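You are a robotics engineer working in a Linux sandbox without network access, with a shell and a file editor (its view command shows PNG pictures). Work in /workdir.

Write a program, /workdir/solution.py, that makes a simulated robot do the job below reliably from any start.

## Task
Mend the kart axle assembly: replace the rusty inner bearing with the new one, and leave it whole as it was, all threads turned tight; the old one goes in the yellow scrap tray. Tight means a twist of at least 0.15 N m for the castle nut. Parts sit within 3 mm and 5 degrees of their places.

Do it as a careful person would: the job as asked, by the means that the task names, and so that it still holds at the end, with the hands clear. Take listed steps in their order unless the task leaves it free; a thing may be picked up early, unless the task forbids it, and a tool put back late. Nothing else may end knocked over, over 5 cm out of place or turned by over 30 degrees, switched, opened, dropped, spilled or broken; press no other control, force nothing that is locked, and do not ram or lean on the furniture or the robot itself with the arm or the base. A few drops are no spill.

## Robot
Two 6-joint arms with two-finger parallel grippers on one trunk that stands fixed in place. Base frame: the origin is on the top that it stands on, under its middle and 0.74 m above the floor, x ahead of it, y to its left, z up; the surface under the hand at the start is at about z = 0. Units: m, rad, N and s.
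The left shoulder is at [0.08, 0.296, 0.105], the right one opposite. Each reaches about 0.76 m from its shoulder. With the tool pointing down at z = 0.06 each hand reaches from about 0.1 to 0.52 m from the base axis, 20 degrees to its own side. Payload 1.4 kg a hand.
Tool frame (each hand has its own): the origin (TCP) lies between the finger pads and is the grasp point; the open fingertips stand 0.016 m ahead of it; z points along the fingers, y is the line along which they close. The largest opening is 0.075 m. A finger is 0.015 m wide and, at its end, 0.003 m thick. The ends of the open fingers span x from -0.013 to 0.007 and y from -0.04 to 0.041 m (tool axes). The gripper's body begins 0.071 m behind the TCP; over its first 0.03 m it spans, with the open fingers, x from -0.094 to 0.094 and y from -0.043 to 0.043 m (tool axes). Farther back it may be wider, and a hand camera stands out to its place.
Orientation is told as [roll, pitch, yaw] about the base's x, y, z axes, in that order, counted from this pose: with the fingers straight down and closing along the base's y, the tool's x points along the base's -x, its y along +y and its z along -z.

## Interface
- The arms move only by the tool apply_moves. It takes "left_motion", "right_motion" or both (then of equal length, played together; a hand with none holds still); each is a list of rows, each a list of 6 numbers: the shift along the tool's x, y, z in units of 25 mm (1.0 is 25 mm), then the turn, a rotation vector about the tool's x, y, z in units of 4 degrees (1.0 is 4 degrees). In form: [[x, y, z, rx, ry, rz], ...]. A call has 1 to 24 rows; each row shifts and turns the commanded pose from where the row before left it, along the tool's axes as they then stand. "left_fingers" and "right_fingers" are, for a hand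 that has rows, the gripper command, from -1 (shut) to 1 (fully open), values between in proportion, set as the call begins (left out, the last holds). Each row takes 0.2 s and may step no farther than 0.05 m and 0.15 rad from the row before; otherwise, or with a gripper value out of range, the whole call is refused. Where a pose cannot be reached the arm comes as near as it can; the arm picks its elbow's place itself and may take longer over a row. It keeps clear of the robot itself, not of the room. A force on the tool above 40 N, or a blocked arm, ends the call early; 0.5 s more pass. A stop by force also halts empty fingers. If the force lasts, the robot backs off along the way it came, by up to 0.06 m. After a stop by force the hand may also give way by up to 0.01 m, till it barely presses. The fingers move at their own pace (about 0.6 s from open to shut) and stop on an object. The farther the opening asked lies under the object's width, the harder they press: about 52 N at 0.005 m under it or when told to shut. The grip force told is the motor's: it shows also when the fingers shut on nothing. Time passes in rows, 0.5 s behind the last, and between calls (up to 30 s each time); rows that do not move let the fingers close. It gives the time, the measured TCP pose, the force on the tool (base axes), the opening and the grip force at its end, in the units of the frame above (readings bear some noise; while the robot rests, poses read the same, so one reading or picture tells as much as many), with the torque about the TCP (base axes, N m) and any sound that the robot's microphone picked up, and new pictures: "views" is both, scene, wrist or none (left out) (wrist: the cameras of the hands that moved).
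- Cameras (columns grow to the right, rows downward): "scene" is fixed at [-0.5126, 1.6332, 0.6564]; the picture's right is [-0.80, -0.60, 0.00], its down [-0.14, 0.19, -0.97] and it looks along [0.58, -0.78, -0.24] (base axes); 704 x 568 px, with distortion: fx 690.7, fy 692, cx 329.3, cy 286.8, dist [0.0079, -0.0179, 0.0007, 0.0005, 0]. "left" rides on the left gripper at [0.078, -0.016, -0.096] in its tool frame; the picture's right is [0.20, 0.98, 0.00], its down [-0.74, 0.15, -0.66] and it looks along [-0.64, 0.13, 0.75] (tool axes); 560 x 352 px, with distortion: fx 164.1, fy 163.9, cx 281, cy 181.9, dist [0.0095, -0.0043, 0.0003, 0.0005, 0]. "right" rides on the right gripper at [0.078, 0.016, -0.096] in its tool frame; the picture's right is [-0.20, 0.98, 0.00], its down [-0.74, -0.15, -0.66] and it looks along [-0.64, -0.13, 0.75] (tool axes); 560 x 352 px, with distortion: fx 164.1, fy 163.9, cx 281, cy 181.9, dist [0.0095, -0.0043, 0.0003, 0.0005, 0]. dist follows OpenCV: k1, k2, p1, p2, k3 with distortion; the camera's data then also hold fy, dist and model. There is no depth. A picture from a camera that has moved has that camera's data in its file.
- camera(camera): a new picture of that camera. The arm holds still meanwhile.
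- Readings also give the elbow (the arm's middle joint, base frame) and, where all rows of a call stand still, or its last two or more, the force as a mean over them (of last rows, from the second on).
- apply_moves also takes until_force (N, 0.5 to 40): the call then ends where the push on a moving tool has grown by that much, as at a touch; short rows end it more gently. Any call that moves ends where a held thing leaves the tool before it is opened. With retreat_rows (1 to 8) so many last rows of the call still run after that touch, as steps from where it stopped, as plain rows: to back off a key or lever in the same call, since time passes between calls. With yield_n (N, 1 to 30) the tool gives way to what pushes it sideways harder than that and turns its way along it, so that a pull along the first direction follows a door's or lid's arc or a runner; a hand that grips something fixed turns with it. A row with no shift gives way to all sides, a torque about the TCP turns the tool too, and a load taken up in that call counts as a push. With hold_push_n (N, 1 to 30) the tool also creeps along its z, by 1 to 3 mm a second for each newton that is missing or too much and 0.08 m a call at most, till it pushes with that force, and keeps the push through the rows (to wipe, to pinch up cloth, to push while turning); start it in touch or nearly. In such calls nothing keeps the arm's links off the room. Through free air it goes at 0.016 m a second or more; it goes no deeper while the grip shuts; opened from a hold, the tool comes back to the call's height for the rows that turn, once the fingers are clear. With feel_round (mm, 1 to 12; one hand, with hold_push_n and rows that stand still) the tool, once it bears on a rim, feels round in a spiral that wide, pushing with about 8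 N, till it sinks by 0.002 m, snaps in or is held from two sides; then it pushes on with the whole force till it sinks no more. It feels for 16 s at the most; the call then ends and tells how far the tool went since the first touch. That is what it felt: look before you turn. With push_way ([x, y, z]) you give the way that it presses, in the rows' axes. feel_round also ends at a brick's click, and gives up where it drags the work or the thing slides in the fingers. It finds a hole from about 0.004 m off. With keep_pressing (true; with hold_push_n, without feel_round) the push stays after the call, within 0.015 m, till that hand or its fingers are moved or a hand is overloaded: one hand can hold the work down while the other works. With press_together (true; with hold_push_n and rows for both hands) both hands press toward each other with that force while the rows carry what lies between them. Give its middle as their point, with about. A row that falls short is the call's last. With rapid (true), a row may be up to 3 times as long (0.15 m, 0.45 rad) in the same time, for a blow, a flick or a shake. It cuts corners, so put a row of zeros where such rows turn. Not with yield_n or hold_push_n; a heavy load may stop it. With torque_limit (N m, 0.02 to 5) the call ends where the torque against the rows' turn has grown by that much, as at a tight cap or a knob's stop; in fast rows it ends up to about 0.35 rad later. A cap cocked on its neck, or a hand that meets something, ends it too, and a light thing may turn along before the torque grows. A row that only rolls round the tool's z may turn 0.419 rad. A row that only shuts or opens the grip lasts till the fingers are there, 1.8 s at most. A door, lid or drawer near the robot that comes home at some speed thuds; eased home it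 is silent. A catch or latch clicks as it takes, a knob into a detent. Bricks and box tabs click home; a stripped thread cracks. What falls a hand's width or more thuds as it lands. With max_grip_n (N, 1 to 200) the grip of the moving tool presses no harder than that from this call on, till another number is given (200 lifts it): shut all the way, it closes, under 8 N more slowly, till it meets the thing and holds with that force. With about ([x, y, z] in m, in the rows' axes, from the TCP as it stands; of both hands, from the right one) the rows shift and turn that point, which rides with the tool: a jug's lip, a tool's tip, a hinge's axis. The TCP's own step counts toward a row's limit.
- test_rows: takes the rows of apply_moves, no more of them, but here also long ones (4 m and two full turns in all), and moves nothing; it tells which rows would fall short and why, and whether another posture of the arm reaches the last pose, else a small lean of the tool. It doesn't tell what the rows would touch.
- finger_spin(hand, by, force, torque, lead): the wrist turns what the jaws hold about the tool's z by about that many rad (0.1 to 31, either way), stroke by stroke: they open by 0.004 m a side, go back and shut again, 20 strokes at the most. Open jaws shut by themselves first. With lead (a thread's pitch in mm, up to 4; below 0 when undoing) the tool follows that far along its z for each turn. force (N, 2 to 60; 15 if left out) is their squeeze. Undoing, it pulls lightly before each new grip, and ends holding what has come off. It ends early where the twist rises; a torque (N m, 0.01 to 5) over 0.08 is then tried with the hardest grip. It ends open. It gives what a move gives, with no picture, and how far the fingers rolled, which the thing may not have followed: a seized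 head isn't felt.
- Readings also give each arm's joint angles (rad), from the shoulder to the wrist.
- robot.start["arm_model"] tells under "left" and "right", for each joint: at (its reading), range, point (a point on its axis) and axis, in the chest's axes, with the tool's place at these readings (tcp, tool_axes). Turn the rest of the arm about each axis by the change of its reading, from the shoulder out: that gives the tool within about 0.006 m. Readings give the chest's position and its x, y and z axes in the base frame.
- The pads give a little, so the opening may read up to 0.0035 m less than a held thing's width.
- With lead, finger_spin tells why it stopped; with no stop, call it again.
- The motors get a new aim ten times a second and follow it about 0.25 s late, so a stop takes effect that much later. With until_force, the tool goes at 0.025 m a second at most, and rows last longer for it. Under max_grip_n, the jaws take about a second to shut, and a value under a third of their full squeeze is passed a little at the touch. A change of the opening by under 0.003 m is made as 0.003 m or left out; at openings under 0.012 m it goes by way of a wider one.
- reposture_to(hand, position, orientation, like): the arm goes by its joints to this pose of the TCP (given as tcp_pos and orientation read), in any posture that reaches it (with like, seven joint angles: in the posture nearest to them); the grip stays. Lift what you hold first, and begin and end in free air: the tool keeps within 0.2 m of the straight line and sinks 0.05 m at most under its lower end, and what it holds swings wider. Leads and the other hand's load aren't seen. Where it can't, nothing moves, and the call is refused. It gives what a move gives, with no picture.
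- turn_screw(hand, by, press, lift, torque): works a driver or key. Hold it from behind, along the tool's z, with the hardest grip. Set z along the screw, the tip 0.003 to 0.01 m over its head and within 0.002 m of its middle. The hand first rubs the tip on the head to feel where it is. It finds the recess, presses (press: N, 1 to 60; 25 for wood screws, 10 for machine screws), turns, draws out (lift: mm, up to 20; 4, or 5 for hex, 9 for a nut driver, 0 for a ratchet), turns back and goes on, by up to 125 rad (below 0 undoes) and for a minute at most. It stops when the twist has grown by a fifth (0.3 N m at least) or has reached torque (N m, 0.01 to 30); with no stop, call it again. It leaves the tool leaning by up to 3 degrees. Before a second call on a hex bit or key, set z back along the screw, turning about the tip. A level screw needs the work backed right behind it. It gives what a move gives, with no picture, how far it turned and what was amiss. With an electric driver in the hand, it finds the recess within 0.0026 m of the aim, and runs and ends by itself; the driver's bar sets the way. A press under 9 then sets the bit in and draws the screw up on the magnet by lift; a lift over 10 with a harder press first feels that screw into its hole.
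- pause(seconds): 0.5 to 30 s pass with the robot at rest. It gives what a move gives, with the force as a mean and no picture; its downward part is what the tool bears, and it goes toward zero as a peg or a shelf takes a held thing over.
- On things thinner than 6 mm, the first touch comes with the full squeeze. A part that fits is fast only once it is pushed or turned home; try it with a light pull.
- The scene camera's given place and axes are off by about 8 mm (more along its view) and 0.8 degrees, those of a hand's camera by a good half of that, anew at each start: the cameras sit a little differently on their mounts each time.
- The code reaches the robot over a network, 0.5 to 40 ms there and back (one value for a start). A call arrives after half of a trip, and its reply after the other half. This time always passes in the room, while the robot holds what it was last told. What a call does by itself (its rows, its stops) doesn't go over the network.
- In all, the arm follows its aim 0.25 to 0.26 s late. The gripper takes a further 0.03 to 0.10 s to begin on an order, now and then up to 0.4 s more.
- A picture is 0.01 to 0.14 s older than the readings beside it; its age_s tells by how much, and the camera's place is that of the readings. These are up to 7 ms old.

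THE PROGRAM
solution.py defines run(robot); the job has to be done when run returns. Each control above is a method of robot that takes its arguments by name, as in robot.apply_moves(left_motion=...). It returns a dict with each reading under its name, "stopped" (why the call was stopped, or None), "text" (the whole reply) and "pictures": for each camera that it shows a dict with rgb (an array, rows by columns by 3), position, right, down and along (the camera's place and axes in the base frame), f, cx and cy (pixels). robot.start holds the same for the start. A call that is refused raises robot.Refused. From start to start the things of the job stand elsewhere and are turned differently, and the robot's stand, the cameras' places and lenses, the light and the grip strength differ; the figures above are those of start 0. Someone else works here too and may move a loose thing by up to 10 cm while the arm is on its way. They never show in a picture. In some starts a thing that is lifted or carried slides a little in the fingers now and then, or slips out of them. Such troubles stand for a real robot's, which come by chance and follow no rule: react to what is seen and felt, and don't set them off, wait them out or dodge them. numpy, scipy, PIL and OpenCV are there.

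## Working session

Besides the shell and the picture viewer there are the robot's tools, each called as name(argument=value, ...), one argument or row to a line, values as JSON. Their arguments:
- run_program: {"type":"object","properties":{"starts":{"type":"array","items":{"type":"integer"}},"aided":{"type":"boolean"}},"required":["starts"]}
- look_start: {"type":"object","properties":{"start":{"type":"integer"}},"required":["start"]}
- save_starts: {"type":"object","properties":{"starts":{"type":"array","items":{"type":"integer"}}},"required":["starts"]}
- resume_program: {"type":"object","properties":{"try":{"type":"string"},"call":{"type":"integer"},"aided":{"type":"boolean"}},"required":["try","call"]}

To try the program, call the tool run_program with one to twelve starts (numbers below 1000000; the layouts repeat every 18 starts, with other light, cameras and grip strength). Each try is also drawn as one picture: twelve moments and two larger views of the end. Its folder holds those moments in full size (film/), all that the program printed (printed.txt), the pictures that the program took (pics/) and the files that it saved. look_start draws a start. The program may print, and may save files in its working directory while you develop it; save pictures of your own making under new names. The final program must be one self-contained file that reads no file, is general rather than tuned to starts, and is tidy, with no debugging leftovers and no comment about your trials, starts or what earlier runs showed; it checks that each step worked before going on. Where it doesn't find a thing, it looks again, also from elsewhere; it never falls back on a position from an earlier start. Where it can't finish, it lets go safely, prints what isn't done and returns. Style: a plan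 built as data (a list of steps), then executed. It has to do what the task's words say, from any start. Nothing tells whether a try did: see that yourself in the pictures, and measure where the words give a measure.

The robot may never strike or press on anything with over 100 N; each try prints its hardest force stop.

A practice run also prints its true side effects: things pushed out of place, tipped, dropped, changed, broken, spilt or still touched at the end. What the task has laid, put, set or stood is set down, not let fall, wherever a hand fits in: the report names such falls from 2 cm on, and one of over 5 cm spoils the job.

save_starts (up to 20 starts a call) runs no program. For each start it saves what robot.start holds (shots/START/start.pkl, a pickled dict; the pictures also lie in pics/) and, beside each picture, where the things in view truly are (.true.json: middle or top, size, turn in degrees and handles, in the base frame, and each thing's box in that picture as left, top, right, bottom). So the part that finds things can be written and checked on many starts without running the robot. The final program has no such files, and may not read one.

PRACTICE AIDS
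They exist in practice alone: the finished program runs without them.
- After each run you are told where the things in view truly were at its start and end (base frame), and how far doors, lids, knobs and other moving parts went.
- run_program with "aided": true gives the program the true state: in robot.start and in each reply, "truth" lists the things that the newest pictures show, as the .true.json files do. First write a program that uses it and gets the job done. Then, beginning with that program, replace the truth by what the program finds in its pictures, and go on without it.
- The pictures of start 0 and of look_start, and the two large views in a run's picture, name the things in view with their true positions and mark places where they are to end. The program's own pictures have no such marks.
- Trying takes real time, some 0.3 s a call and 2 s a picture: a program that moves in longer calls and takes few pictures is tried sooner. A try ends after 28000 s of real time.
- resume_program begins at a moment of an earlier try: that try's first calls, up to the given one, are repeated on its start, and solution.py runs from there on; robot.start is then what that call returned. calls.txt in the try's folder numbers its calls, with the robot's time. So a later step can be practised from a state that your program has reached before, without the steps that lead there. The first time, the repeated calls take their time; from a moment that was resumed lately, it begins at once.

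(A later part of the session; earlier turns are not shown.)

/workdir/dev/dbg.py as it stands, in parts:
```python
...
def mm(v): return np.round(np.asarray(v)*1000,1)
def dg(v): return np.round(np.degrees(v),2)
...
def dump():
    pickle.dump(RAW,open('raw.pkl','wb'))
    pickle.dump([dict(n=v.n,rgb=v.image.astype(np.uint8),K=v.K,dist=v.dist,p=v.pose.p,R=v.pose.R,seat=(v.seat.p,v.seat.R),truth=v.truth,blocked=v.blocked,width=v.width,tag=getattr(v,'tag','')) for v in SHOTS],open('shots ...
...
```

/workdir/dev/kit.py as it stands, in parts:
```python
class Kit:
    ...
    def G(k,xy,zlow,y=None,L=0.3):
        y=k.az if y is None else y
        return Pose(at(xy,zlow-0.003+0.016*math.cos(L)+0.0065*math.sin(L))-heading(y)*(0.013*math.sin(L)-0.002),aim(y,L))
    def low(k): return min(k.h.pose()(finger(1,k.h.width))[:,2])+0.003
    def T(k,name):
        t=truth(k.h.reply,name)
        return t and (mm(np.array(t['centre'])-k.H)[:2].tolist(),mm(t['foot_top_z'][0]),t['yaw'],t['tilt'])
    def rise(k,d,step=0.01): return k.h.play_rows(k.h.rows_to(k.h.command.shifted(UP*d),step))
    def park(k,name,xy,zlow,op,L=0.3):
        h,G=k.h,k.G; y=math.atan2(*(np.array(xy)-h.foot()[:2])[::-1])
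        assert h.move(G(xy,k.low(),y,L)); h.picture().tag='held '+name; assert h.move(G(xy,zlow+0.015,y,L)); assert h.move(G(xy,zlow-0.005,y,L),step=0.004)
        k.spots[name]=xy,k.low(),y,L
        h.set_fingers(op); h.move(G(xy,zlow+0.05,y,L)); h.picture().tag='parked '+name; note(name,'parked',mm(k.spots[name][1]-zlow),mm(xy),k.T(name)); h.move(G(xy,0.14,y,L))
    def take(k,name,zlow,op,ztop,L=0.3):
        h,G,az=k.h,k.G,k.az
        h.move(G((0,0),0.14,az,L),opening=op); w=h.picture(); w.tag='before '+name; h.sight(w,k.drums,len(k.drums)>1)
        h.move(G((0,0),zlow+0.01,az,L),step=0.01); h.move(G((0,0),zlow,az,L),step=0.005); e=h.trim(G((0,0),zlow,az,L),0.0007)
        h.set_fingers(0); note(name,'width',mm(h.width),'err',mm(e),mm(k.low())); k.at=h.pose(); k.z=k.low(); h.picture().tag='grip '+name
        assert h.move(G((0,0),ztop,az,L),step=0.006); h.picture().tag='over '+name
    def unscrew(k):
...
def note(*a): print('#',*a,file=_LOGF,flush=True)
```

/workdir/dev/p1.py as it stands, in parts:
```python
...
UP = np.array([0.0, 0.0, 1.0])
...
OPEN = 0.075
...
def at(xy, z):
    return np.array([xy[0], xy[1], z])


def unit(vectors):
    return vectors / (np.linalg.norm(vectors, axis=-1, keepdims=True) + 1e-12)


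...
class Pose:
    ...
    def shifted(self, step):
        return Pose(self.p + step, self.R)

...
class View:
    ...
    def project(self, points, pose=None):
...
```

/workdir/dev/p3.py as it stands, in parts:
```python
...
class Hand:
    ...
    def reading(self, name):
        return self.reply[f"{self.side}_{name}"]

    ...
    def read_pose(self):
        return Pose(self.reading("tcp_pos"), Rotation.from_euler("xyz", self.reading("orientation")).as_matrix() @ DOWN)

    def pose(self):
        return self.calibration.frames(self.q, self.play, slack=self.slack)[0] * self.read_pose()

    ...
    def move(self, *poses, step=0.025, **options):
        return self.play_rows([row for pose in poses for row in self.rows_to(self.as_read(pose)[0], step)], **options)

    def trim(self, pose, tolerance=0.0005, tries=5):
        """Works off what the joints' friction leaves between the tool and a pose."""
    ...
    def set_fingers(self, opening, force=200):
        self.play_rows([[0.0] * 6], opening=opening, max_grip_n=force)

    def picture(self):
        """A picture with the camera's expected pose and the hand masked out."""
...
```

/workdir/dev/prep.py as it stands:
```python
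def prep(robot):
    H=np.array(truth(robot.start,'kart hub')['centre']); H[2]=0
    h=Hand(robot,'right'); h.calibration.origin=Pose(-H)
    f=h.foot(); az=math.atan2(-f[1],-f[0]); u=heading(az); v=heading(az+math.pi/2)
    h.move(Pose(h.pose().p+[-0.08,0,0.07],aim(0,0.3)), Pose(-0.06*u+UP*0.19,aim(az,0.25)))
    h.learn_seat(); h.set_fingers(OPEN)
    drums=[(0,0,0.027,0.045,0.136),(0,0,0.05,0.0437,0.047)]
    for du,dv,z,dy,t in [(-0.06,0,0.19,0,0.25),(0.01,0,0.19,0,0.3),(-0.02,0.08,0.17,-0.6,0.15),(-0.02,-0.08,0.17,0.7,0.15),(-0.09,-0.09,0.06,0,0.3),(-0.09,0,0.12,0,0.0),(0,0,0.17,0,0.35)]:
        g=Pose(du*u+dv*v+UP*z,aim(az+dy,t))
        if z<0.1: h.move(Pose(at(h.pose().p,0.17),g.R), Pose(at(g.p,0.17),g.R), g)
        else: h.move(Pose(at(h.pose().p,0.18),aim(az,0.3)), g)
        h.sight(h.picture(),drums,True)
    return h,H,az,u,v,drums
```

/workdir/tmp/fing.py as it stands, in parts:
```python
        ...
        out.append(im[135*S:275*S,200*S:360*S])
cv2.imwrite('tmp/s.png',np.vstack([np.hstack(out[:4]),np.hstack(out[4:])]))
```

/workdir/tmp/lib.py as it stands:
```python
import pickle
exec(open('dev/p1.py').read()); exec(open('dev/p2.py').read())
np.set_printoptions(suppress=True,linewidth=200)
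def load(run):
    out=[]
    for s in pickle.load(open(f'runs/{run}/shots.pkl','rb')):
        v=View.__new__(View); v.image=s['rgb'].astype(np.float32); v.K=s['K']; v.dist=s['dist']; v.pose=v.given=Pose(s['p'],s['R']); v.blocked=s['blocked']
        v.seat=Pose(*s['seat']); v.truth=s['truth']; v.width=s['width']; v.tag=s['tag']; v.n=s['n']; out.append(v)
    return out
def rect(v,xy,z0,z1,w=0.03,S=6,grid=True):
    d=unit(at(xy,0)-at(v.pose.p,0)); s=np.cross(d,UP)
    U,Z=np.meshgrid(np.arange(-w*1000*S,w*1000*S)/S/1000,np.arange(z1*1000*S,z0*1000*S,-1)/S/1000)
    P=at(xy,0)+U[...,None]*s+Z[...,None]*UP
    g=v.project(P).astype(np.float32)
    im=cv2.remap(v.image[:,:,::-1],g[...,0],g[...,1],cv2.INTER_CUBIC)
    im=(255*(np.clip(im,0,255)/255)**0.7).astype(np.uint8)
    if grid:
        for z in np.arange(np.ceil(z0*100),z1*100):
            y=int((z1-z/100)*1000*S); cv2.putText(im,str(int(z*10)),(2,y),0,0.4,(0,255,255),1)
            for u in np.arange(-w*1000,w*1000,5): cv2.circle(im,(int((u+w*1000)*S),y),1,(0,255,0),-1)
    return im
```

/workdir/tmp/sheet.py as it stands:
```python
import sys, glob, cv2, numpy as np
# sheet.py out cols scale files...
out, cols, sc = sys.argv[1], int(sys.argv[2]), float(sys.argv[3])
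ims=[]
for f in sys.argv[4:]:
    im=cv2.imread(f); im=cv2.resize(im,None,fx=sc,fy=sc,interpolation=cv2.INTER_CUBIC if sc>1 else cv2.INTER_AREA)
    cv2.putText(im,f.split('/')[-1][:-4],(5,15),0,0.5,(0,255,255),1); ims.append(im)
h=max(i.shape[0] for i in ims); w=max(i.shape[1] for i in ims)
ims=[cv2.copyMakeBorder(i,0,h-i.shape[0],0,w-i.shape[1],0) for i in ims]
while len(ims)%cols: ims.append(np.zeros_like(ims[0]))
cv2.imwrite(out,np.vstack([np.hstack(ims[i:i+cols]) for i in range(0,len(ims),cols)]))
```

run_program(
  starts=[1],
  aided=true,
)

```text
start 1: the program ran to its end; ended at 945 s after 814 calls; force stops 0; side effects: none; picture: runs/015_start1/film.png
truly, at the start (base frame, m): new bearing middle [0.124, -0.026, 0.006], turned 114.0 degrees; kart hub middle [0.265, -0.07, 0.066], turned -90.0 degrees; dust cap middle [0.265, -0.07, 0.11], turned -90.0 degrees; yellow scrap tray top [0.37, 0.15, 0.004], turned -90.0 degrees; yellow scrap tray middle [0.37, 0.15, 0.014], turned -90.0 degrees; new spark plug middle [0.288, 0.565, 0.049], turned 180.0 degrees; reed block middle [0.222, 0.565, 0.027], turned 180.0 degrees; carton leaflet middle [0.49, -0.571, 0.133], turned 0.0 degrees; parts block middle [0.21, 0.565, 0.013], turned 180.0 degrees; motor leaflet middle [0.59, 0.391, 0.133], turned 180.0 degrees; small carburetor middle [0.135, 0.565, 0.064], turned 180.0 degrees; kart axle leaflet middle [0.601, -0.028, 0.133], turned -79.0 degrees; filter dish middle [0.3, 0.665, 0.006], turned 180.0 degrees; pleated filter middle [0.21, 0.665, 0.014], turned 180.0 degrees; filter cover middle [0.12, 0.655, 0.005], turned 180.0 degrees
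truly, at the end (base frame, m): new bearing middle [0.124, -0.026, 0.006], turned 114.0 degrees; bearing spacer tube middle [0.143, -0.09, 0.018], turned -65.0 degrees; kart hub middle [0.222, 0.051, 0.028], turned -69.0 degrees; flanged outer bearing middle [0.268, -0.203, 0.008], turned -108.0 degrees; axle collar middle [0.315, -0.263, 0.005], turned -130.0 degrees; castle nut middle [0.364, -0.201, 0.008], turned 170.0 degrees; dust cap middle [0.417, -0.13, 0.025], turned -111.0 degrees; rusty inner bearing middle [0.364, -0.011, 0.006], turned -91.0 degrees; yellow scrap tray top [0.37, 0.15, 0.004], turned -90.0 degrees; small carburetor middle [0.135, 0.565, 0.064], turned 180.0 degrees; reed block middle [0.222, 0.565, 0.027], turned 180.0 degrees; new spark plug middle [0.288, 0.565, 0.049], turned 180.0 degrees; parts block middle [0.21, 0.565, 0.013], turned 180.0 degrees; pleated filter middle [0.21, 0.665, 0.014], turned 180.0 degrees; yellow scrap tray middle [0.37, 0.15, 0.014], turned -90.0 degrees; filter dish middle [0.3, 0.665, 0.006], turned 180.0 degrees
dust cap [0. 0.] -> [-1.2  0.1  0.3] ([-1.0, -1.0], np.float64(86.0), -90.0, 1)
dust cap [1.5 0. ] -> [ 1.6 -0.1  7.1] ([1.0, 2.0], np.float64(93.0), -90.0, 1)
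dust cap [-3. -0.] -> [-2.   0.1  0.7] ([-1.0, -1.0], np.float64(86.0), -90.0, 1)
dust cap [0. 3.] -> [-0.9  3.3  7. ] ([-3.0, 2.0], np.float64(93.0), -90.0, 1)
dust cap [-0. -5.] -> [ 0.1 -5.3 14.8] ([4.0, -3.0], np.float64(100.0), -90.0, 2)
axle col [0. 0.] -> [ 0.3  0.1 -0.7] ([0.0, 0.0], np.float64(101.0), -91.0, 0)
axle col [1.5 0. ] -> [ 0.3 -0.5 -1.2] ([0.0, 0.0], np.float64(101.0), -92.0, 0)
axle col [-3. -0.] -> [-0.5 -0.2 -0.5] ([0.0, 0.0], np.float64(101.0), -92.0, 1)
axle col [0. 3.] -> [ 0.2  1.2 -0.9] ([0.0, 0.0], np.float64(101.0), -92.0, 1)
axle col [-0. -5.] -> [ 0.1 -6.  22.4] ([5.0, -3.0], np.float64(124.0), -92.0, 2)
flanged  [0. 0.] -> [ 0.1 -0.5 -0. ] ([0.0, 0.0], np.float64(85.0), -89.0, 1)
flanged  [1.5 0. ] -> [ 0.2 -0.9 -0.4] ([0.0, 0.0], np.float64(85.0), -89.0, 0)
flanged  [-3. -0.] -> [-0.2 -0.4  0.1] ([0.0, 0.0], np.float64(85.0), -89.0, 1)
flanged  [0. 3.] -> [ 0.7  4.  39.3] ([-2.0, 3.0], np.float64(124.0), -89.0, 1)
flanged  [-0. -5.] -> [-0.1 -4.9 39.1] ([4.0, -3.0], np.float64(124.0), -89.0, 1)
kart hub [0. 0.] -> [ 1.  -0.3  0.1] ([0.0, -1.0], np.float64(38.0), -90.0, 1)
kart hub [1.5 0. ] -> [2.  0.1 0.1] ([0.0, 1.0], np.float64(38.0), -90.0, 0)
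kart hub [-3. -0.] -> [-0.6 -0.3  0.1] ([-1.0, -1.0], np.float64(37.0), -89.0, 1)
kart hub [0. 3.] -> [ 0.1  3.3 36.4] ([-3.0, 2.0], np.float64(74.0), -90.0, 1)
kart hub [-0. -5.] -> [ 1.1 -4.9 36.4] ([4.0, -3.0], np.float64(74.0), -89.0, 1)
bearing  [0. 0.] -> [ 0.5 -1.3  0.1] ([0.0, 0.0], np.float64(48.0), -89.0, 1)
bearing  [1.5 0. ] -> [ 0.8  0.2 -0. ] ([0.0, 0.0], np.float64(48.0), -88.0, 0)
bearing  [-3. -0.] -> [-0.2  0.1  0.1] ([0.0, 0.0], np.float64(48.0), -89.0, 1)
bearing  [0. 3.] -> [0.7 1.1 0. ] ([0.0, 0.0], np.float64(48.0), -90.0, 1)
bearing  [-0. -5.] -> [ 0.3 -1.7  0. ] ([0.0, 0.0], np.float64(48.0), -89.0, 1)
rusty in [0. 0.] -> [ 0.7 -1.2 -0.1] ([0.0, 0.0], np.float64(36.0), -89.0, 1)
rusty in [1.5 0. ] -> [ 0.8 -1.  -0.2] ([0.0, 0.0], np.float64(36.0), -89.0, 0)
rusty in [-3. -0.] -> [ 0.1 -0.8 -0.3] ([0.0, 0.0], np.float64(36.0), -89.0, 2)
rusty in [0. 3.] -> [ 1.   0.9 -0.6] ([0.0, 0.0], np.float64(36.0), -89.0, 1)
rusty in [-0. -5.] -> [ 0.6 -2.5 -0.2] ([0.0, 0.0], np.float64(36.0), -88.0, 1)
```

```bash
cd /workdir; grep '^#' runs/015_start1/trace.txt; grep -E 'heard|reach|stopped' runs/015_start1/trace.txt | cut -c1-250
```

```text
# dust cap width 50.0 err 2.0 102.1
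# dust cap parked -0.2 [150. -60.] ([152.0, -60.0], np.float64(0.0), -111.0, 0)
# nut free 17 118.5
# castle nut parked 0.7 [ 100. -130.] ([99.0, -131.0], np.float64(0.0), 170.0, 0)
# axle collar width 23.9 err 1.2 102.4
# axle collar parked -0.9 [  50. -190.] ([50.0, -193.0], np.float64(0.0), -130.0, 0)
# flanged outer bearing width 38.0 err 0.5 94.2
# flanged outer bearing parked -0.7 [   5. -130.] ([3.0, -133.0], np.float64(0.0), -108.0, 0)
# kart hub width 50.6 err 1.1 67.8
# kart hub parked 0.7 [-40. 130.] ([-43.0, 122.0], np.float64(34.0), -69.0, 2)
# bearing spacer tube width 23.9 err 0.4 69.3
# bearing spacer tube parked -0.2 [-120.  -20.] ([-122.0, -20.0], np.float64(0.0), -65.0, 0)
# rusty inner bearing width 39.9 err 0.4 37.0
# rusty inner bearing parked 0.0 [100.  60.] ([99.0, 59.0], np.float64(0.0), -91.0, 0)
35 r 37.5 at [ -2.9  -2.  173.3] yaw 48.5 lag [-1.1 -1.1 -0.9] [0.1 0.1 0.1] F [-1.4, -1.2, -1.5] T [0.06, -0.08, 0.0] w 50.0 [10] right joints allow a turn about the tool's z of: [2.094, -2.094] | heard: pop
505 r 599.0 at [ -1.1   1.7 153.8] yaw 48.87 lag [-0.   3.1 -0.7] [-0.4  0.2  0.6] F [1.9, 4.8, 3.2] T [-0.03, 0.04, -0.01] w 39.9 [6, 0.06666666666666665] right joints allow a turn about the tool's z of: [2.094, -2.094] | heard: thud
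```

```bash
cd /workdir; ls -la --time-style=full-iso runs/015_start1/ | cut -c30-; ls -la --time-style=full-iso runs/015_start1/pics | sed -n '4p;12p;40p;$p' | cut -c30-; awk '$1>=497 && $1<=506' runs/015_start1/trace.txt | sed 's/  */ /g' | cut -c1-170; python3 - <<'E'
exec(open('tmp/lib.py').read())
V=load('015_start1')
ims=[]
for v in V:
    if 'hub' in v.tag:
        im=(255*(v.image[:,:,::-1]/255)**0.7).astype(np.uint8)[30:290,150:410]; im=cv2.resize(im,None,fx=2,fy=2,interpolation=cv2.INTER_CUBIC); cv2.putText(im,v.tag,(5,15),0,0.6,(0,255,255),1); ims.append(im)
cv2.imwrite('tmp/s.png',np.hstack([ims[i] for i in (0,1,4)]))
E
```

```text
 4096 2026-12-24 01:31:54.161591282 +0000 .
 4096 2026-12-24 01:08:47.369653561 +0000 ..
18918 1970-01-01 00:00:00.000000000 +0000 calls.txt
 4096 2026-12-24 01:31:54.021591288 +0000 film
13079 1970-01-01 00:00:00.000000000 +0000 film.png
 4096 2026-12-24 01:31:05.820937987 +0000 pics
 2392 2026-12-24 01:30:28.241595140 +0000 printed.txt
70207 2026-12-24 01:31:05.953593447 +0000 raw.pkl
98919 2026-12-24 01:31:06.261593433 +0000 shots.pkl
33749 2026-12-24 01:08:47.391723414 +0000 solution.py
49196 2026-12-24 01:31:05.845593452 +0000 trace.txt
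77 1970-01-01 00:00:00.000000000 +0000 000_left.json
72 1970-01-01 00:00:00.000000000 +0000 007_right.json
76 1970-01-01 00:00:00.000000000 +0000 077_right.json
21 1970-01-01 00:00:00.000000000 +0000 870_right.png
497 r 590.9 at [-41.9 123.8 163.1] yaw 67.9 lag [-1.2 -4.5 -8.3] [-1.4 0.6 -0.6] F [-1.4, -8.4, -7.9] T [0.13, -0.04, -0.04] w 50.4 [6] right joints allow a turn about th
498 r picture
499 r 592.4 at [-41.6 123.5 51.7] yaw 67.91 lag [-1. -4.8 -8.4] [-1.8 0.8 -0.6] F [1.0, 3.9, -1.3] T [-0.01, -0.01, -0.02] w 50.4 [5] right joints allow a turn about the 
500 r 594.1 at [-41.6 123.6 45. ] yaw 67.91 lag [-0.8 -4.7 5.3] [-1.2 0.4 -0.6] F [1.6, 3.4, 5.7] T [-0.11, 0.2, -0.04] w 50.4 [6] right joints allow a turn about the too
501 r 595.0 at [-41. 124.6 43.6] yaw 68.0 lag [-0.3 -3.8 4.1] [-0.8 0.1 -0.5] F [1.4, 2.5, 4.1] T [-0.17, -0.01, -0.02] w 64.7 [1, 200, 0.7600000000000002] right joints a
502 r 596.2 at [-41.3 123.2 80.5] yaw 68.14 lag [ -0.8 -5.3 -14.7] [-2.2 0.8 -0.4] F [-1.1, -1.3, -6.0] T [0.09, -0.04, -0.03] w 64.7 [3] right joints allow a turn about 
503 r picture
504 r 597.3 at [-41.8 124.8 147.7] yaw 68.37 lag [ 0.2 -4.1 -6.9] [-1.2 0.4 -0.4] F [-1.0, -2.4, -4.9] T [0.11, -0.03, -0.07] w 64.7 [3] right joints allow a turn about t
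505 r 599.0 at [ -1.1 1.7 153.8] yaw 48.87 lag [-0. 3.1 -0.7] [-0.4 0.2 0.6] F [1.9, 4.8, 3.2] T [-0.03, 0.04, -0.01] w 39.9 [6, 0.06666666666666665] right joints allow a
506 r picture
```

View /workdir/tmp/s.png

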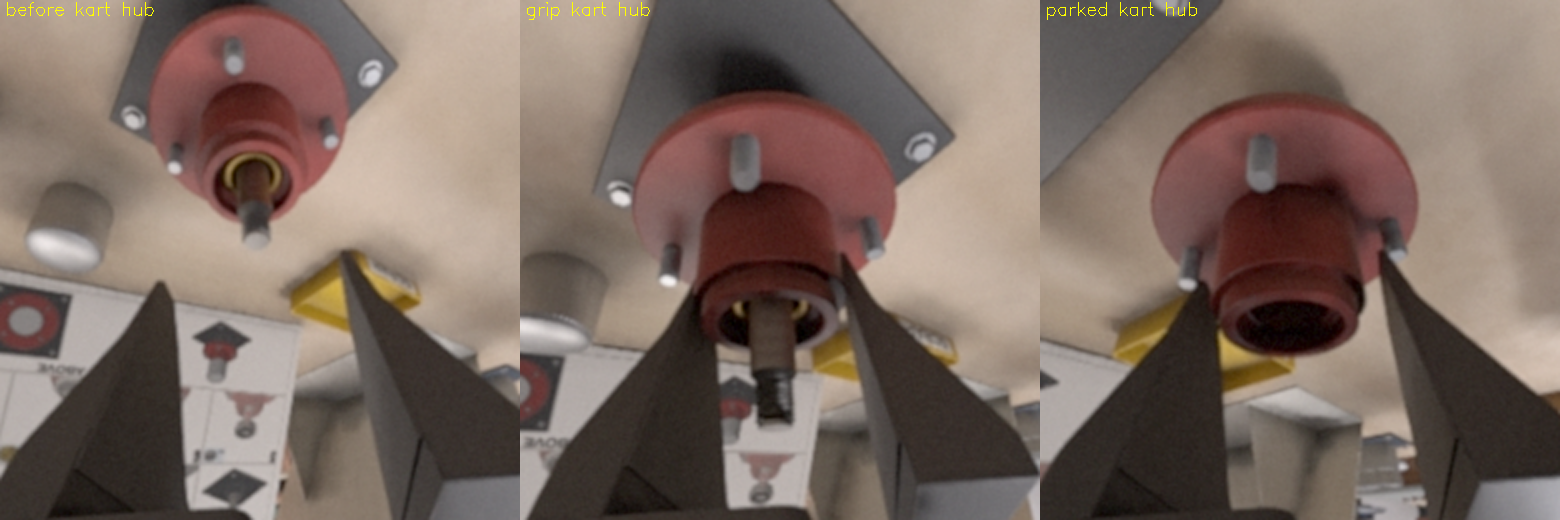

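```bash
cd /workdir && for d in runs/005* runs/009* runs/010* runs/012* runs/013* runs/015*; do echo $d $(stat -c %y $d/solution.py | cut -c12-19) $(stat -c %y $d/pics | cut -c12-19) $(stat -c %y $d | cut -c12-19) $(tail -1 $d/calls.txt) $(ls $d/pics/*.png | wc -l); done; nproc; free -g | head -2
```

```text
runs/005_start1 23:46:40 23:47:19 23:47:31 16 30.6 s apply_moves 13
runs/005_start13 23:46:41 23:47:21 23:47:35 16 31.4 s apply_moves 13
runs/005_start2 23:46:36 23:47:16 23:47:29 16 31.2 s apply_moves 13
runs/005_start5 23:46:42 23:47:22 23:47:36 16 30.9 s apply_moves 13
runs/005_start6 23:47:13 23:47:57 23:48:09 16 31.1 s apply_moves 13
runs/009_start1 00:03:01 00:13:05 00:13:39 293 471.7 s camera 48
runs/010_start1 00:35:08 00:35:09 00:39:22 107 281.3 s apply_moves 3
runs/012_start1 00:45:40 00:48:28 00:50:19 134 118.9 s apply_moves 18
runs/012_start13 00:45:41 00:48:35 00:50:03 137 125.5 s apply_moves 18
runs/013_start1 00:51:56 01:00:06 01:00:32 254 353.0 s apply_moves 49
runs/015_start1 01:08:47 01:31:05 01:31:54 814 945.3 s camera 84
2
               total        used        free      shared  buff/cache   available
Mem:               3           0           3           0           0           3
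```

```bash
cd /workdir && cat > tmp/fric.py <<'E'
import pickle,numpy as np
np.set_printoptions(suppress=True,precision=2,linewidth=200)
for run in ('015_start1','012_start13','012_start1'):
    R=[r for r in pickle.load(open(f'runs/{run}/raw.pkl','rb')) if r[0]=='right']
    q=np.array([r[1] for r in R]); c=np.array([r[2] for r in R]); lag=np.degrees(q-c)[1:]; dq=np.degrees(np.diff(q,axis=0))
    print(run)
    for j in range(6):
        o=[]
        for s in (1,-1):
            for lo,hi in ((0.15,0.7),(0.7,3),(3,999)):
                m=(s*dq[:,j]>lo)&(s*dq[:,j]<=hi)&(np.abs(lag).max(1)<2)
                o.append('%6.2f±%.2f'%(np.median(lag[m,j]),np.median(np.abs(lag[m,j]-np.median(lag[m,j])))*1.5) if m.sum()>3 else ' '*11)
        print(j,*o)
E
python3 tmp/fric.py
```

```text
015_start1
0  -0.12±0.15  -0.23±0.06  -0.25±0.15  -0.07±0.17   0.13±0.08   0.12±0.11
1  -0.23±0.18  -0.23±0.16  -0.43±0.29   0.49±0.51  -0.27±0.55   0.03±0.63
2  -0.37±0.35  -0.38±0.23  -0.22±0.45   0.42±0.22   0.59±0.20   0.64±0.22
3  -0.18±0.21  -0.38±0.21  -0.24±0.21   0.59±0.48   0.73±0.42   0.16±0.65
4  -0.06±0.37  -0.16±0.33  -0.41±0.16   0.13±0.46   0.25±0.17   0.88±0.09
5  -0.10±0.23              -0.34±0.16   0.10±0.18   0.23±0.28   0.28±0.25
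012_start13
0   0.03±0.15                          -0.08±0.12                        
1  -0.15±0.19  -0.38±0.19              -0.44±0.77                        
2  -0.58±0.36   0.15±0.65  -0.43±0.18                           0.61±0.23
3                          -0.31±0.43   0.19±0.63               0.38±0.31
4                                      -0.22±0.51                        
5  -0.13±0.07                           0.07±0.25                        
012_start1
0   0.23±0.17                                                            
1   0.04±0.23  -0.04±0.35  -0.43±0.05  -0.40±0.91                        
2  -0.45±0.50   0.01±0.87  -0.47±0.31                           0.36±0.18
3                          -0.18±0.12   0.12±0.77  -0.64±0.57   0.24±0.43
4                                                                        
5                                                                        
```

```bash
cd /workdir && cat > dev/e12.py <<'E'
def run(robot):
    k=Kit(robot); h=k.h; G=k.G
    heard=lambda: [l for l in h.reply['text'].split('\n') if 'heard' in l or 'stopped' in l]
    ya,yb=0,math.radians(120)
    def twist(z,y0,n,d):
        for i in range(1,n+1):
            h.move(G((0,0),z,y0-d*i)); p=h.pose()
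            note('cmd',round(math.degrees(d*i)),'got',dg(y0-math.atan2(-p.R[0,1],p.R[1,1])),'T',h.reading('ft_torque')[2],'w',mm(h.width),*heard())
            if heard(): break
    k.take('dust cap',0.103,OPEN,0.13)
    if abs(k.H[1]+0.07)>0.01:
        h.move(k.at.shifted(UP*0.012)); h.trim(k.at.shifted(UP*0.012))
        for i in range(12):
            k.rise(-0.004,0.002); note('press',mm(h.pose().p[2]-k.at.p[2]),mm(h.read_pose().p[2]-h.command.p[2]),h.reading('force'),*heard())
            if heard() or h.reading('force')[2]>28: break
        h.picture(); note(k.T('dust cap'))
        h.move(k.at)
    h.move(G((0,0),0.16),step=0.005); note('off',*heard()); k.park('dust cap',(0.13,-0.09),0.018,OPEN)
    if abs(k.H[1]+0.07)>0.01:
        h.move(G((0,0),0.145,yb),opening=0.036); h.move(G((0,0),0.112,yb),step=0.008); h.trim(G((0,0),0.112,yb)); h.set_fingers(0)
        twist(0.112,yb,22,math.radians(2)); h.picture(); note(k.T('castle nut')); dump(); return
    k.unscrew()
    for d in (0.003*k.v,-0.002*k.u,0*k.u):
        h.move(G(d,0.135,yb),G(d,0.127,yb),step=0.008); h.trim(G(d,0.127,yb)); k.rise(-0.014,0.002); h.picture(); note('on',mm(d),mm(k.low()),k.T('castle nut'))
        h.move(*[G(d,0.113,y) for y in np.linspace(yb,ya,16)[1:]],step=0.03); h.picture(); note('turned',mm(k.low()),k.T('castle nut'),*heard())
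        h.move(G(d,0.128,ya),step=0.005); h.picture(); note('pull',mm(k.low()),k.T('castle nut'))
        if d.any(): h.move(*[G((0,0),0.124,y) for y in np.linspace(ya,yb+0.2,17)[1:]],step=0.03); h.move(G((0,0),0.135,yb)); note('off',mm(k.low()))
    if k.low()>0.123: dump(); return
    for n in range(1,20):
        z=max(0.112,0.1175-n*0.0005)
        h.move(G((0,0),z,ya)); h.set_fingers(0.036); h.move(*[G((0,0),z,y) for y in np.linspace(ya,yb,16)[1:]],step=0.03); h.trim(G((0,0),z,yb),0.001,1); h.set_fingers(0)
        ok=h.move(*[G((0,0),z-0.001,y) for y in np.linspace(yb,ya,16 if n<15 else 49)[1:]],step=0.03,torque_limit=0.3)
        p=h.pose(); note(n,ok,dg(math.atan2(-p.R[0,1],p.R[1,1])),h.reading('ft_torque'),mm(h.width),*heard())
        if not ok: h.picture(); note(k.T('castle nut')); twist(z,math.atan2(-p.R[0,1],p.R[1,1]),5,math.radians(1.5)); break
    dump()
E
cat dev/p1.py dev/p2.py dev/p3.py dev/dbg.py dev/prep.py dev/kit.py dev/e12.py > solution.py
```

```text
(no output)
```

run_program(
  starts=[1,6],
  aided=true,
)

```text
start 1: the program ran to its end; ended at 504 s after 306 calls; force stops 0; side effects: kh nut is still touched; picture: runs/016_start1/film.png
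truly, at the start (base frame, m): new bearing middle [0.124, -0.026, 0.006], turned 114.0 degrees; kart hub middle [0.265, -0.07, 0.066], turned -90.0 degrees; dust cap middle [0.265, -0.07, 0.11], turned -90.0 degrees; yellow scrap tray top [0.37, 0.15, 0.004], turned -90.0 degrees; yellow scrap tray middle [0.37, 0.15, 0.014], turned -90.0 degrees; new spark plug middle [0.288, 0.565, 0.049], turned 180.0 degrees; reed block middle [0.222, 0.565, 0.027], turned 180.0 degrees; carton leaflet middle [0.49, -0.571, 0.133], turned 0.0 degrees; parts block middle [0.21, 0.565, 0.013], turned 180.0 degrees; motor leaflet middle [0.59, 0.391, 0.133], turned 180.0 degrees; small carburetor middle [0.135, 0.565, 0.064], turned 180.0 degrees; kart axle leaflet middle [0.601, -0.028, 0.133], turned -79.0 degrees; filter dish middle [0.3, 0.665, 0.006], turned 180.0 degrees; pleated filter middle [0.21, 0.665, 0.014], turned 180.0 degrees; filter cover middle [0.12, 0.655, 0.005], turned 180.0 degrees
truly, at the end (base frame, m): new bearing middle [0.124, -0.026, 0.006], turned 114.0 degrees; kart hub middle [0.264, -0.071, 0.066], turned -90.0 degrees; flanged outer bearing middle [0.265, -0.07, 0.093], turned -90.0 degrees; axle collar middle [0.265, -0.07, 0.106], turned -90.0 degrees; castle nut middle [0.265, -0.07, 0.118], turned -91.0 degrees; dust cap middle [0.395, -0.162, 0.025], turned -114.0 degrees; yellow scrap tray top [0.37, 0.15, 0.004], turned -90.0 degrees; small carburetor middle [0.135, 0.565, 0.064], turned 180.0 degrees; reed block middle [0.222, 0.565, 0.027], turned 180.0 degrees; new spark plug middle [0.288, 0.565, 0.049], turned 180.0 degrees; parts block middle [0.21, 0.565, 0.013], turned 180.0 degrees; pleated filter middle [0.21, 0.665, 0.014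], turned 180.0 degrees; yellow scrap tray middle [0.37, 0.15, 0.014], turned -90.0 degrees; filter dish middle [0.3, 0.665, 0.006], turned 180.0 degrees; kart axle leaflet middle [0.601, -0.028, 0.133], turned -79.0 degrees; motor leaflet middle [0.59, 0.391, 0.133], turned 180.0 degrees

start 6: the program ran to its end; ended at 84 s after 85 calls; force stops 0; side effects: none; picture: runs/016_start6/film.png
truly, at the start (base frame, m): new bearing middle [0.203, -0.173, 0.006], turned 59.0 degrees; kart hub middle [0.215, -0.02, 0.066], turned -90.0 degrees; dust cap middle [0.215, -0.02, 0.11], turned -90.0 degrees; yellow scrap tray top [0.32, 0.2, 0.004], turned -90.0 degrees; yellow scrap tray middle [0.32, 0.2, 0.014], turned -90.0 degrees; motor leaflet middle [0.54, 0.441, 0.133], turned 180.0 degrees; carton leaflet middle [0.44, -0.521, 0.133], turned 0.0 degrees; kart axle leaflet middle [0.52, -0.041, 0.133], turned -98.0 degrees; new spark plug middle [0.238, 0.615, 0.049], turned 180.0 degrees; reed block middle [0.172, 0.615, 0.027], turned 180.0 degrees; parts block middle [0.16, 0.615, 0.013], turned 180.0 degrees; finned cylinder middle [0.653, 0.626, 0.026], turned -174.0 degrees; small carburetor middle [0.085, 0.615, 0.064], turned 180.0 degrees
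truly, at the end (base frame, m): new bearing middle [0.203, -0.173, 0.006], turned 59.0 degrees; kart hub middle [0.215, -0.021, 0.066], turned -90.0 degrees; flanged outer bearing middle [0.215, -0.02, 0.093], turned -90.0 degrees; axle collar middle [0.215, -0.02, 0.106], turned -90.0 degrees; castle nut middle [0.215, -0.02, 0.118], turned -87.0 degrees; dust cap middle [0.345, -0.108, 0.025], turned -117.0 degrees; yellow scrap tray top [0.32, 0.2, 0.004], turned -90.0 degrees; reed block middle [0.172, 0.615, 0.027], turned 180.0 degrees; small carburetor middle [0.085, 0.615, 0.064], turned 180.0 degrees; parts block middle [0.16, 0.615, 0.013], turned 180.0 degrees; yellow scrap tray middle [0.32, 0.2, 0.014], turned -90.0 degrees; kart axle leaflet middle [0.52, -0.041, 0.133], turned -98.0 degrees; filter dish middle [0.25, 0.715, 0.006], turned 180.0 degrees; filter cover middle [0.07, 0.705, 0.005], turned 180.0 degrees; motor leaflet middle [0.529, 0.464, 0.133], turned 174.0 degrees
```

```bash
cd /workdir; for s in 1 6; do grep '^#' runs/016_start$s/trace.txt | sed 's/np.float64//g; s/  */ /g' | cut -c1-190; echo; done
```

```text
# dust cap width 50.2 err 0.7 102.3
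# off
# dust cap parked -1.3 [130. -90.] ([130.0, -92.0], (0.0), -114.0, 0)
# nut free 17 118.3
# on [-2.2 2. 0. ] 121.7 ([-2.0, 3.0], (125.0), -90.0, 1)
# turned 122.5 ([4.0, 1.0], (124.0), 150.0, 3)
# pull 126.7 ([-1.0, -2.0], (129.0), 150.0, 2)
# off 129.2
# on [-1.3 -1.5 -0. ] 116.8 ([0.0, 0.0], (120.0), -90.0, 0)
# turned 116.5 ([0.0, 0.0], (119.0), 151.0, 0)
# pull 117.3 ([0.0, 0.0], (119.0), 150.0, 0)
# off 130.9
# on [0. 0. 0.] 117.3 ([0.0, 0.0], (120.0), -90.0, 0)
# turned 117.1 ([0.0, 0.0], (119.0), 151.0, 0)
# pull 117.8 ([0.0, 0.0], (119.0), 150.0, 0)
# 1 True 0.31 [-0.02, 0.0, 0.05] 23.1
# 2 True 0.34 [-0.32, 0.06, 0.08] 23.1
# 3 True 0.18 [0.04, 0.03, 0.09] 23.1
# 4 True 0.24 [0.02, 0.02, 0.11] 23.1
# 5 True 0.33 [0.02, 0.05, 0.15] 23.1
# 6 True 0.26 [0.02, -0.05, 0.08] 23.1
# 7 True 0.05 [0.1, -0.21, 0.09] 23.1
# 8 True 0.01 [0.22, -0.21, 0.11] 23.1
# 9 True 0.33 [-0.09, 0.2, 0.11] 23.1
# 10 True 0.06 [-0.16, 0.27, 0.04] 23.1
# 11 True 0.49 [0.02, -0.01, 0.1] 23.1
# 12 True 0.34 [-0.18, -0.12, 0.07] 23.1
# 13 True 0.08 [0.02, 0.01, 0.08] 23.1
# 14 True 0.46 [-0.03, 0.0, 0.11] 23.1
# 15 True 0.27 [0.0, 0.05, 0.12] 23.1
# 16 True 0.2 [-0.13, 0.24, 0.13] 22.9
# 17 True 1.47 [0.27, -0.11, 0.33] 22.9
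# 18 False 117.47 [-0.02, 0.08, 0.02] 23.1 stopped in row 3 (right hand): the torque grew by the amount asked; the commanded pose is now the measured one
# ([0.0, 0.0], (111.0), -91.0, 0)
# cmd 2 got 0.18 T 0.36 w 23.1
# cmd 3 got 0.3 T 0.54 w 23.1
# cmd 4 got 0.39 T 0.8 w 23.1
# cmd 6 got 1.02 T 0.98 w 23.1
# cmd 8 got 1.93 T 1.13 w 23.1

# dust cap width 50.9 err 0.4 103.4
# press 10.3 -1.7 [1.8, 2.8, 0.5]
# press 6.8 -1.2 [2.3, 1.9, 1.4]
# press 2.5 -1.5 [1.5, 2.3, 1.6]
# press 1.3 1.3 [1.1, 1.4, 2.9]
# press 1.0 4.9 [2.4, 3.0, 5.5]
# press 0.5 8.4 [0.9, 1.9, 8.2]
# press 0.3 12.2 [2.2, 1.1, 8.7]
# press 0.3 16.1 [-0.1, -1.4, 9.8]
# press -1.2 18.6 [2.3, 1.1, 12.7] heard: snap
# ([-1.0, -1.0], (85.0), -90.0, 0)
# off heard: pop
# dust cap parked 0.6 [130. -90.] ([130.0, -88.0], (0.0), -117.0, 0)
# cmd 2 got -0.1 T 0.46 w 22.9
# cmd 4 got 0.73 T 0.63 w 22.9
# cmd 6 got 1.3 T 0.84 w 23.0
# cmd 8 got 2.43 T 1.03 w 23.0
# cmd 10 got 4.0 T 1.12 w 23.2
# cmd 12 got 5.86 T 1.1 w 23.6
# cmd 14 got 7.7 T 1.1 w 23.9
# cmd 16 got 9.43 T 1.07 w 24.1
# cmd 18 got 11.77 T 1.11 w 24.5
# cmd 20 got 13.66 T 1.12 w 24.7
# cmd 22 got 16.18 T 1.05 w 25.0
# cmd 24 got 18.07 T 0.92 w 25.2
# cmd 26 got 20.25 T 1.01 w 25.4
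# cmd 28 got 22.66 T 0.88 w 25.6
# cmd 30 got 25.22 T 0.78 w 25.6
# cmd 32 got 26.98 T 0.87 w 25.6
# cmd 34 got 28.59 T 0.87 w 25.6
# cmd 36 got 34.24 T -0.01 w 0.0 stopped in row 1 (right hand): the held thing left the tool; the commanded pose is now the measured one
# ([0.0, 0.0], (111.0), -87.0, 0)
```

```bash
cd /workdir && python3 - <<'E'
exec(open('tmp/lib.py').read())
V=load('015_start1')
def prep(v,box,S):
    im=v.image[:,:,::-1].astype(np.uint8)[box]; im=cv2.resize(im,None,fx=S,fy=S,interpolation=cv2.INTER_CUBIC); cv2.putText(im,v.tag,(5,15),0,0.5,(0,255,255),1); return im
rows=[np.hstack([prep(v,np.s_[y0:y0+120,225:335],2) for v in V if v.tag.startswith(t)]) for t,y0 in (('parked',70),('held',130),('over',130))]
S=[v for v in V if v.tag=='survey']
big=np.hstack([prep(S[i],np.s_[:240],1.375) for i in (0,2)])
cv2.imwrite('tmp/s.png',np.vstack(rows+[big]))
E
python3 tmp/sheet.py tmp/z.png 6 0.36 $(for s in $(seq 0 17); do echo shots/$s/pics/*scene.png; done)
```

```text
(no output)
```

View /workdir/tmp/s.png

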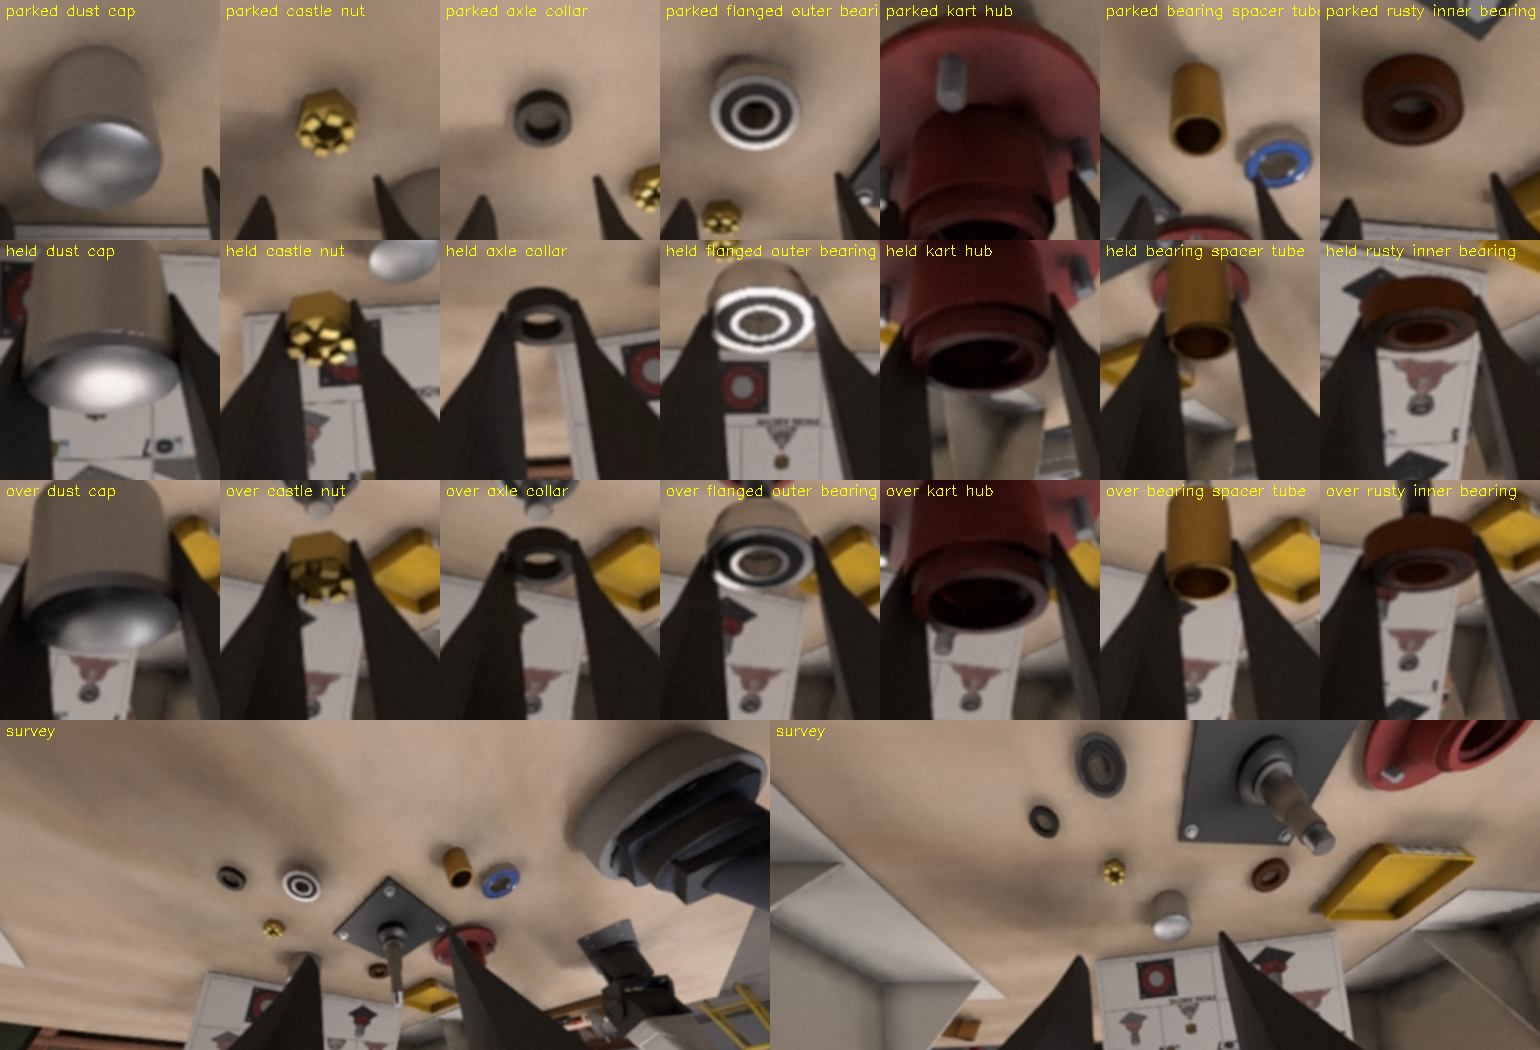

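View /workdir/tmp/z.png

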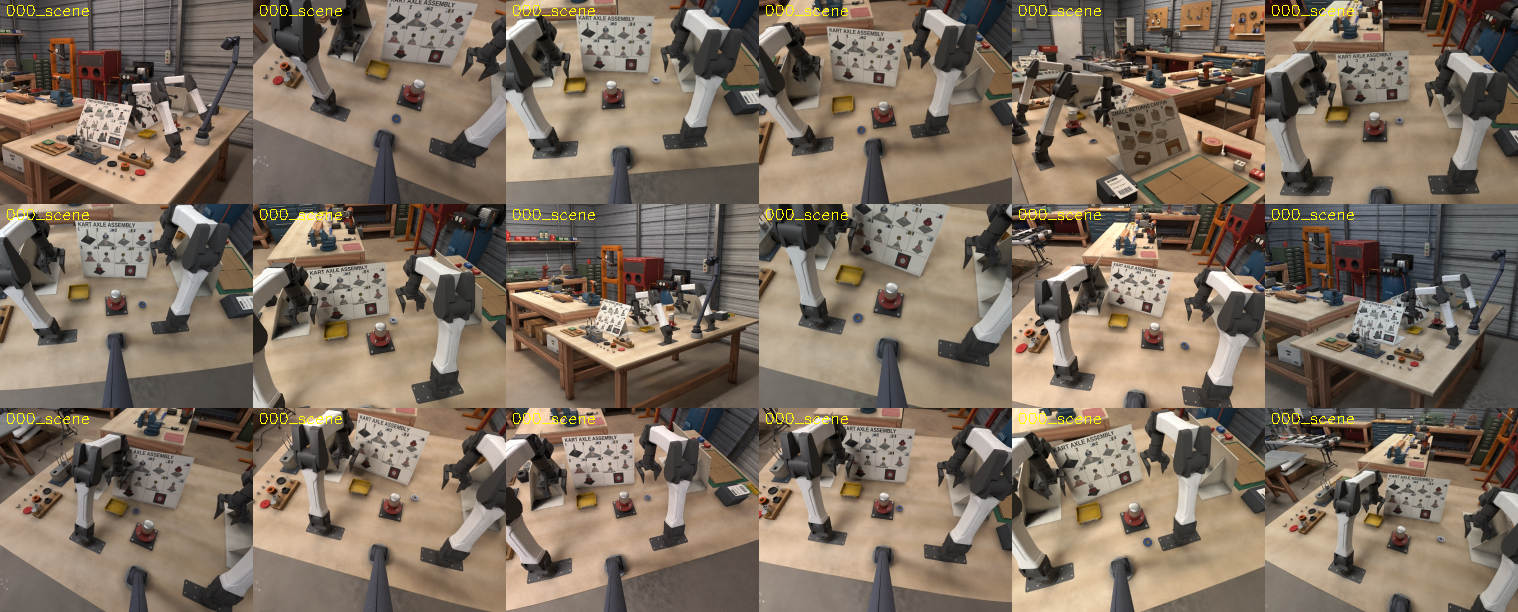

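```bash
cd /workdir && python3 - <<'E'
exec(open('tmp/lib.py').read())
V=load('015_start1'); H=np.array([0.265,-0.07,0])
def T(v,n):
    t=[t for t in v.truth if t['name']==n and 'centre' in t]; return t and (np.array(t[0]['centre'])-H, t[0]['foot_top_z'])
def top(v,c,z,w=0.028,S=4):
    X,Y=np.meshgrid(*[np.arange(-w*1000*S,w*1000*S)/S/1000]*2); d=unit(at(c,0)-at(v.pose.p,0)); s=np.cross(d,UP)
    g=v.project(at(c,z)+X[...,None]*s-Y[...,None]*d).astype(np.float32)
    im=(255*(np.clip(cv2.remap(v.image[:,:,::-1],g[...,0],g[...,1],cv2.INTER_CUBIC),0,255)/255)**0.7).astype(np.uint8)
    for r in range(-25,26,5): cv2.circle(im,(int((w*1000+r)*S),int(w*1000*S)),1,(0,255,0),-1)
    return im
ims=[];sd=[]
for v in V:
    if v.tag.startswith('parked') and 'hub' not in v.tag:
        c,(z0,z1)=T(v,v.tag[7:]); ims.append(top(v,c,z1-0.004))
    if v.tag.startswith('held'):
        n=v.tag[5:]; c,(z0,z1)=T(v,n); sd.append(cv2.resize(rect(v,c,z0-0.025,z0+0.065,w=0.028 if 'hub' not in n else 0.028,S=4,grid=False),(224,360)))
v=[v for v in V if v.tag=='parked bearing spacer tube'][0]; ims.append(top(v,T(v,'new bearing')[0],0.008))
cv2.imwrite('tmp/s.png',np.vstack([np.hstack(ims),np.hstack(sd)]))
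E
```

```text
(no output)
```

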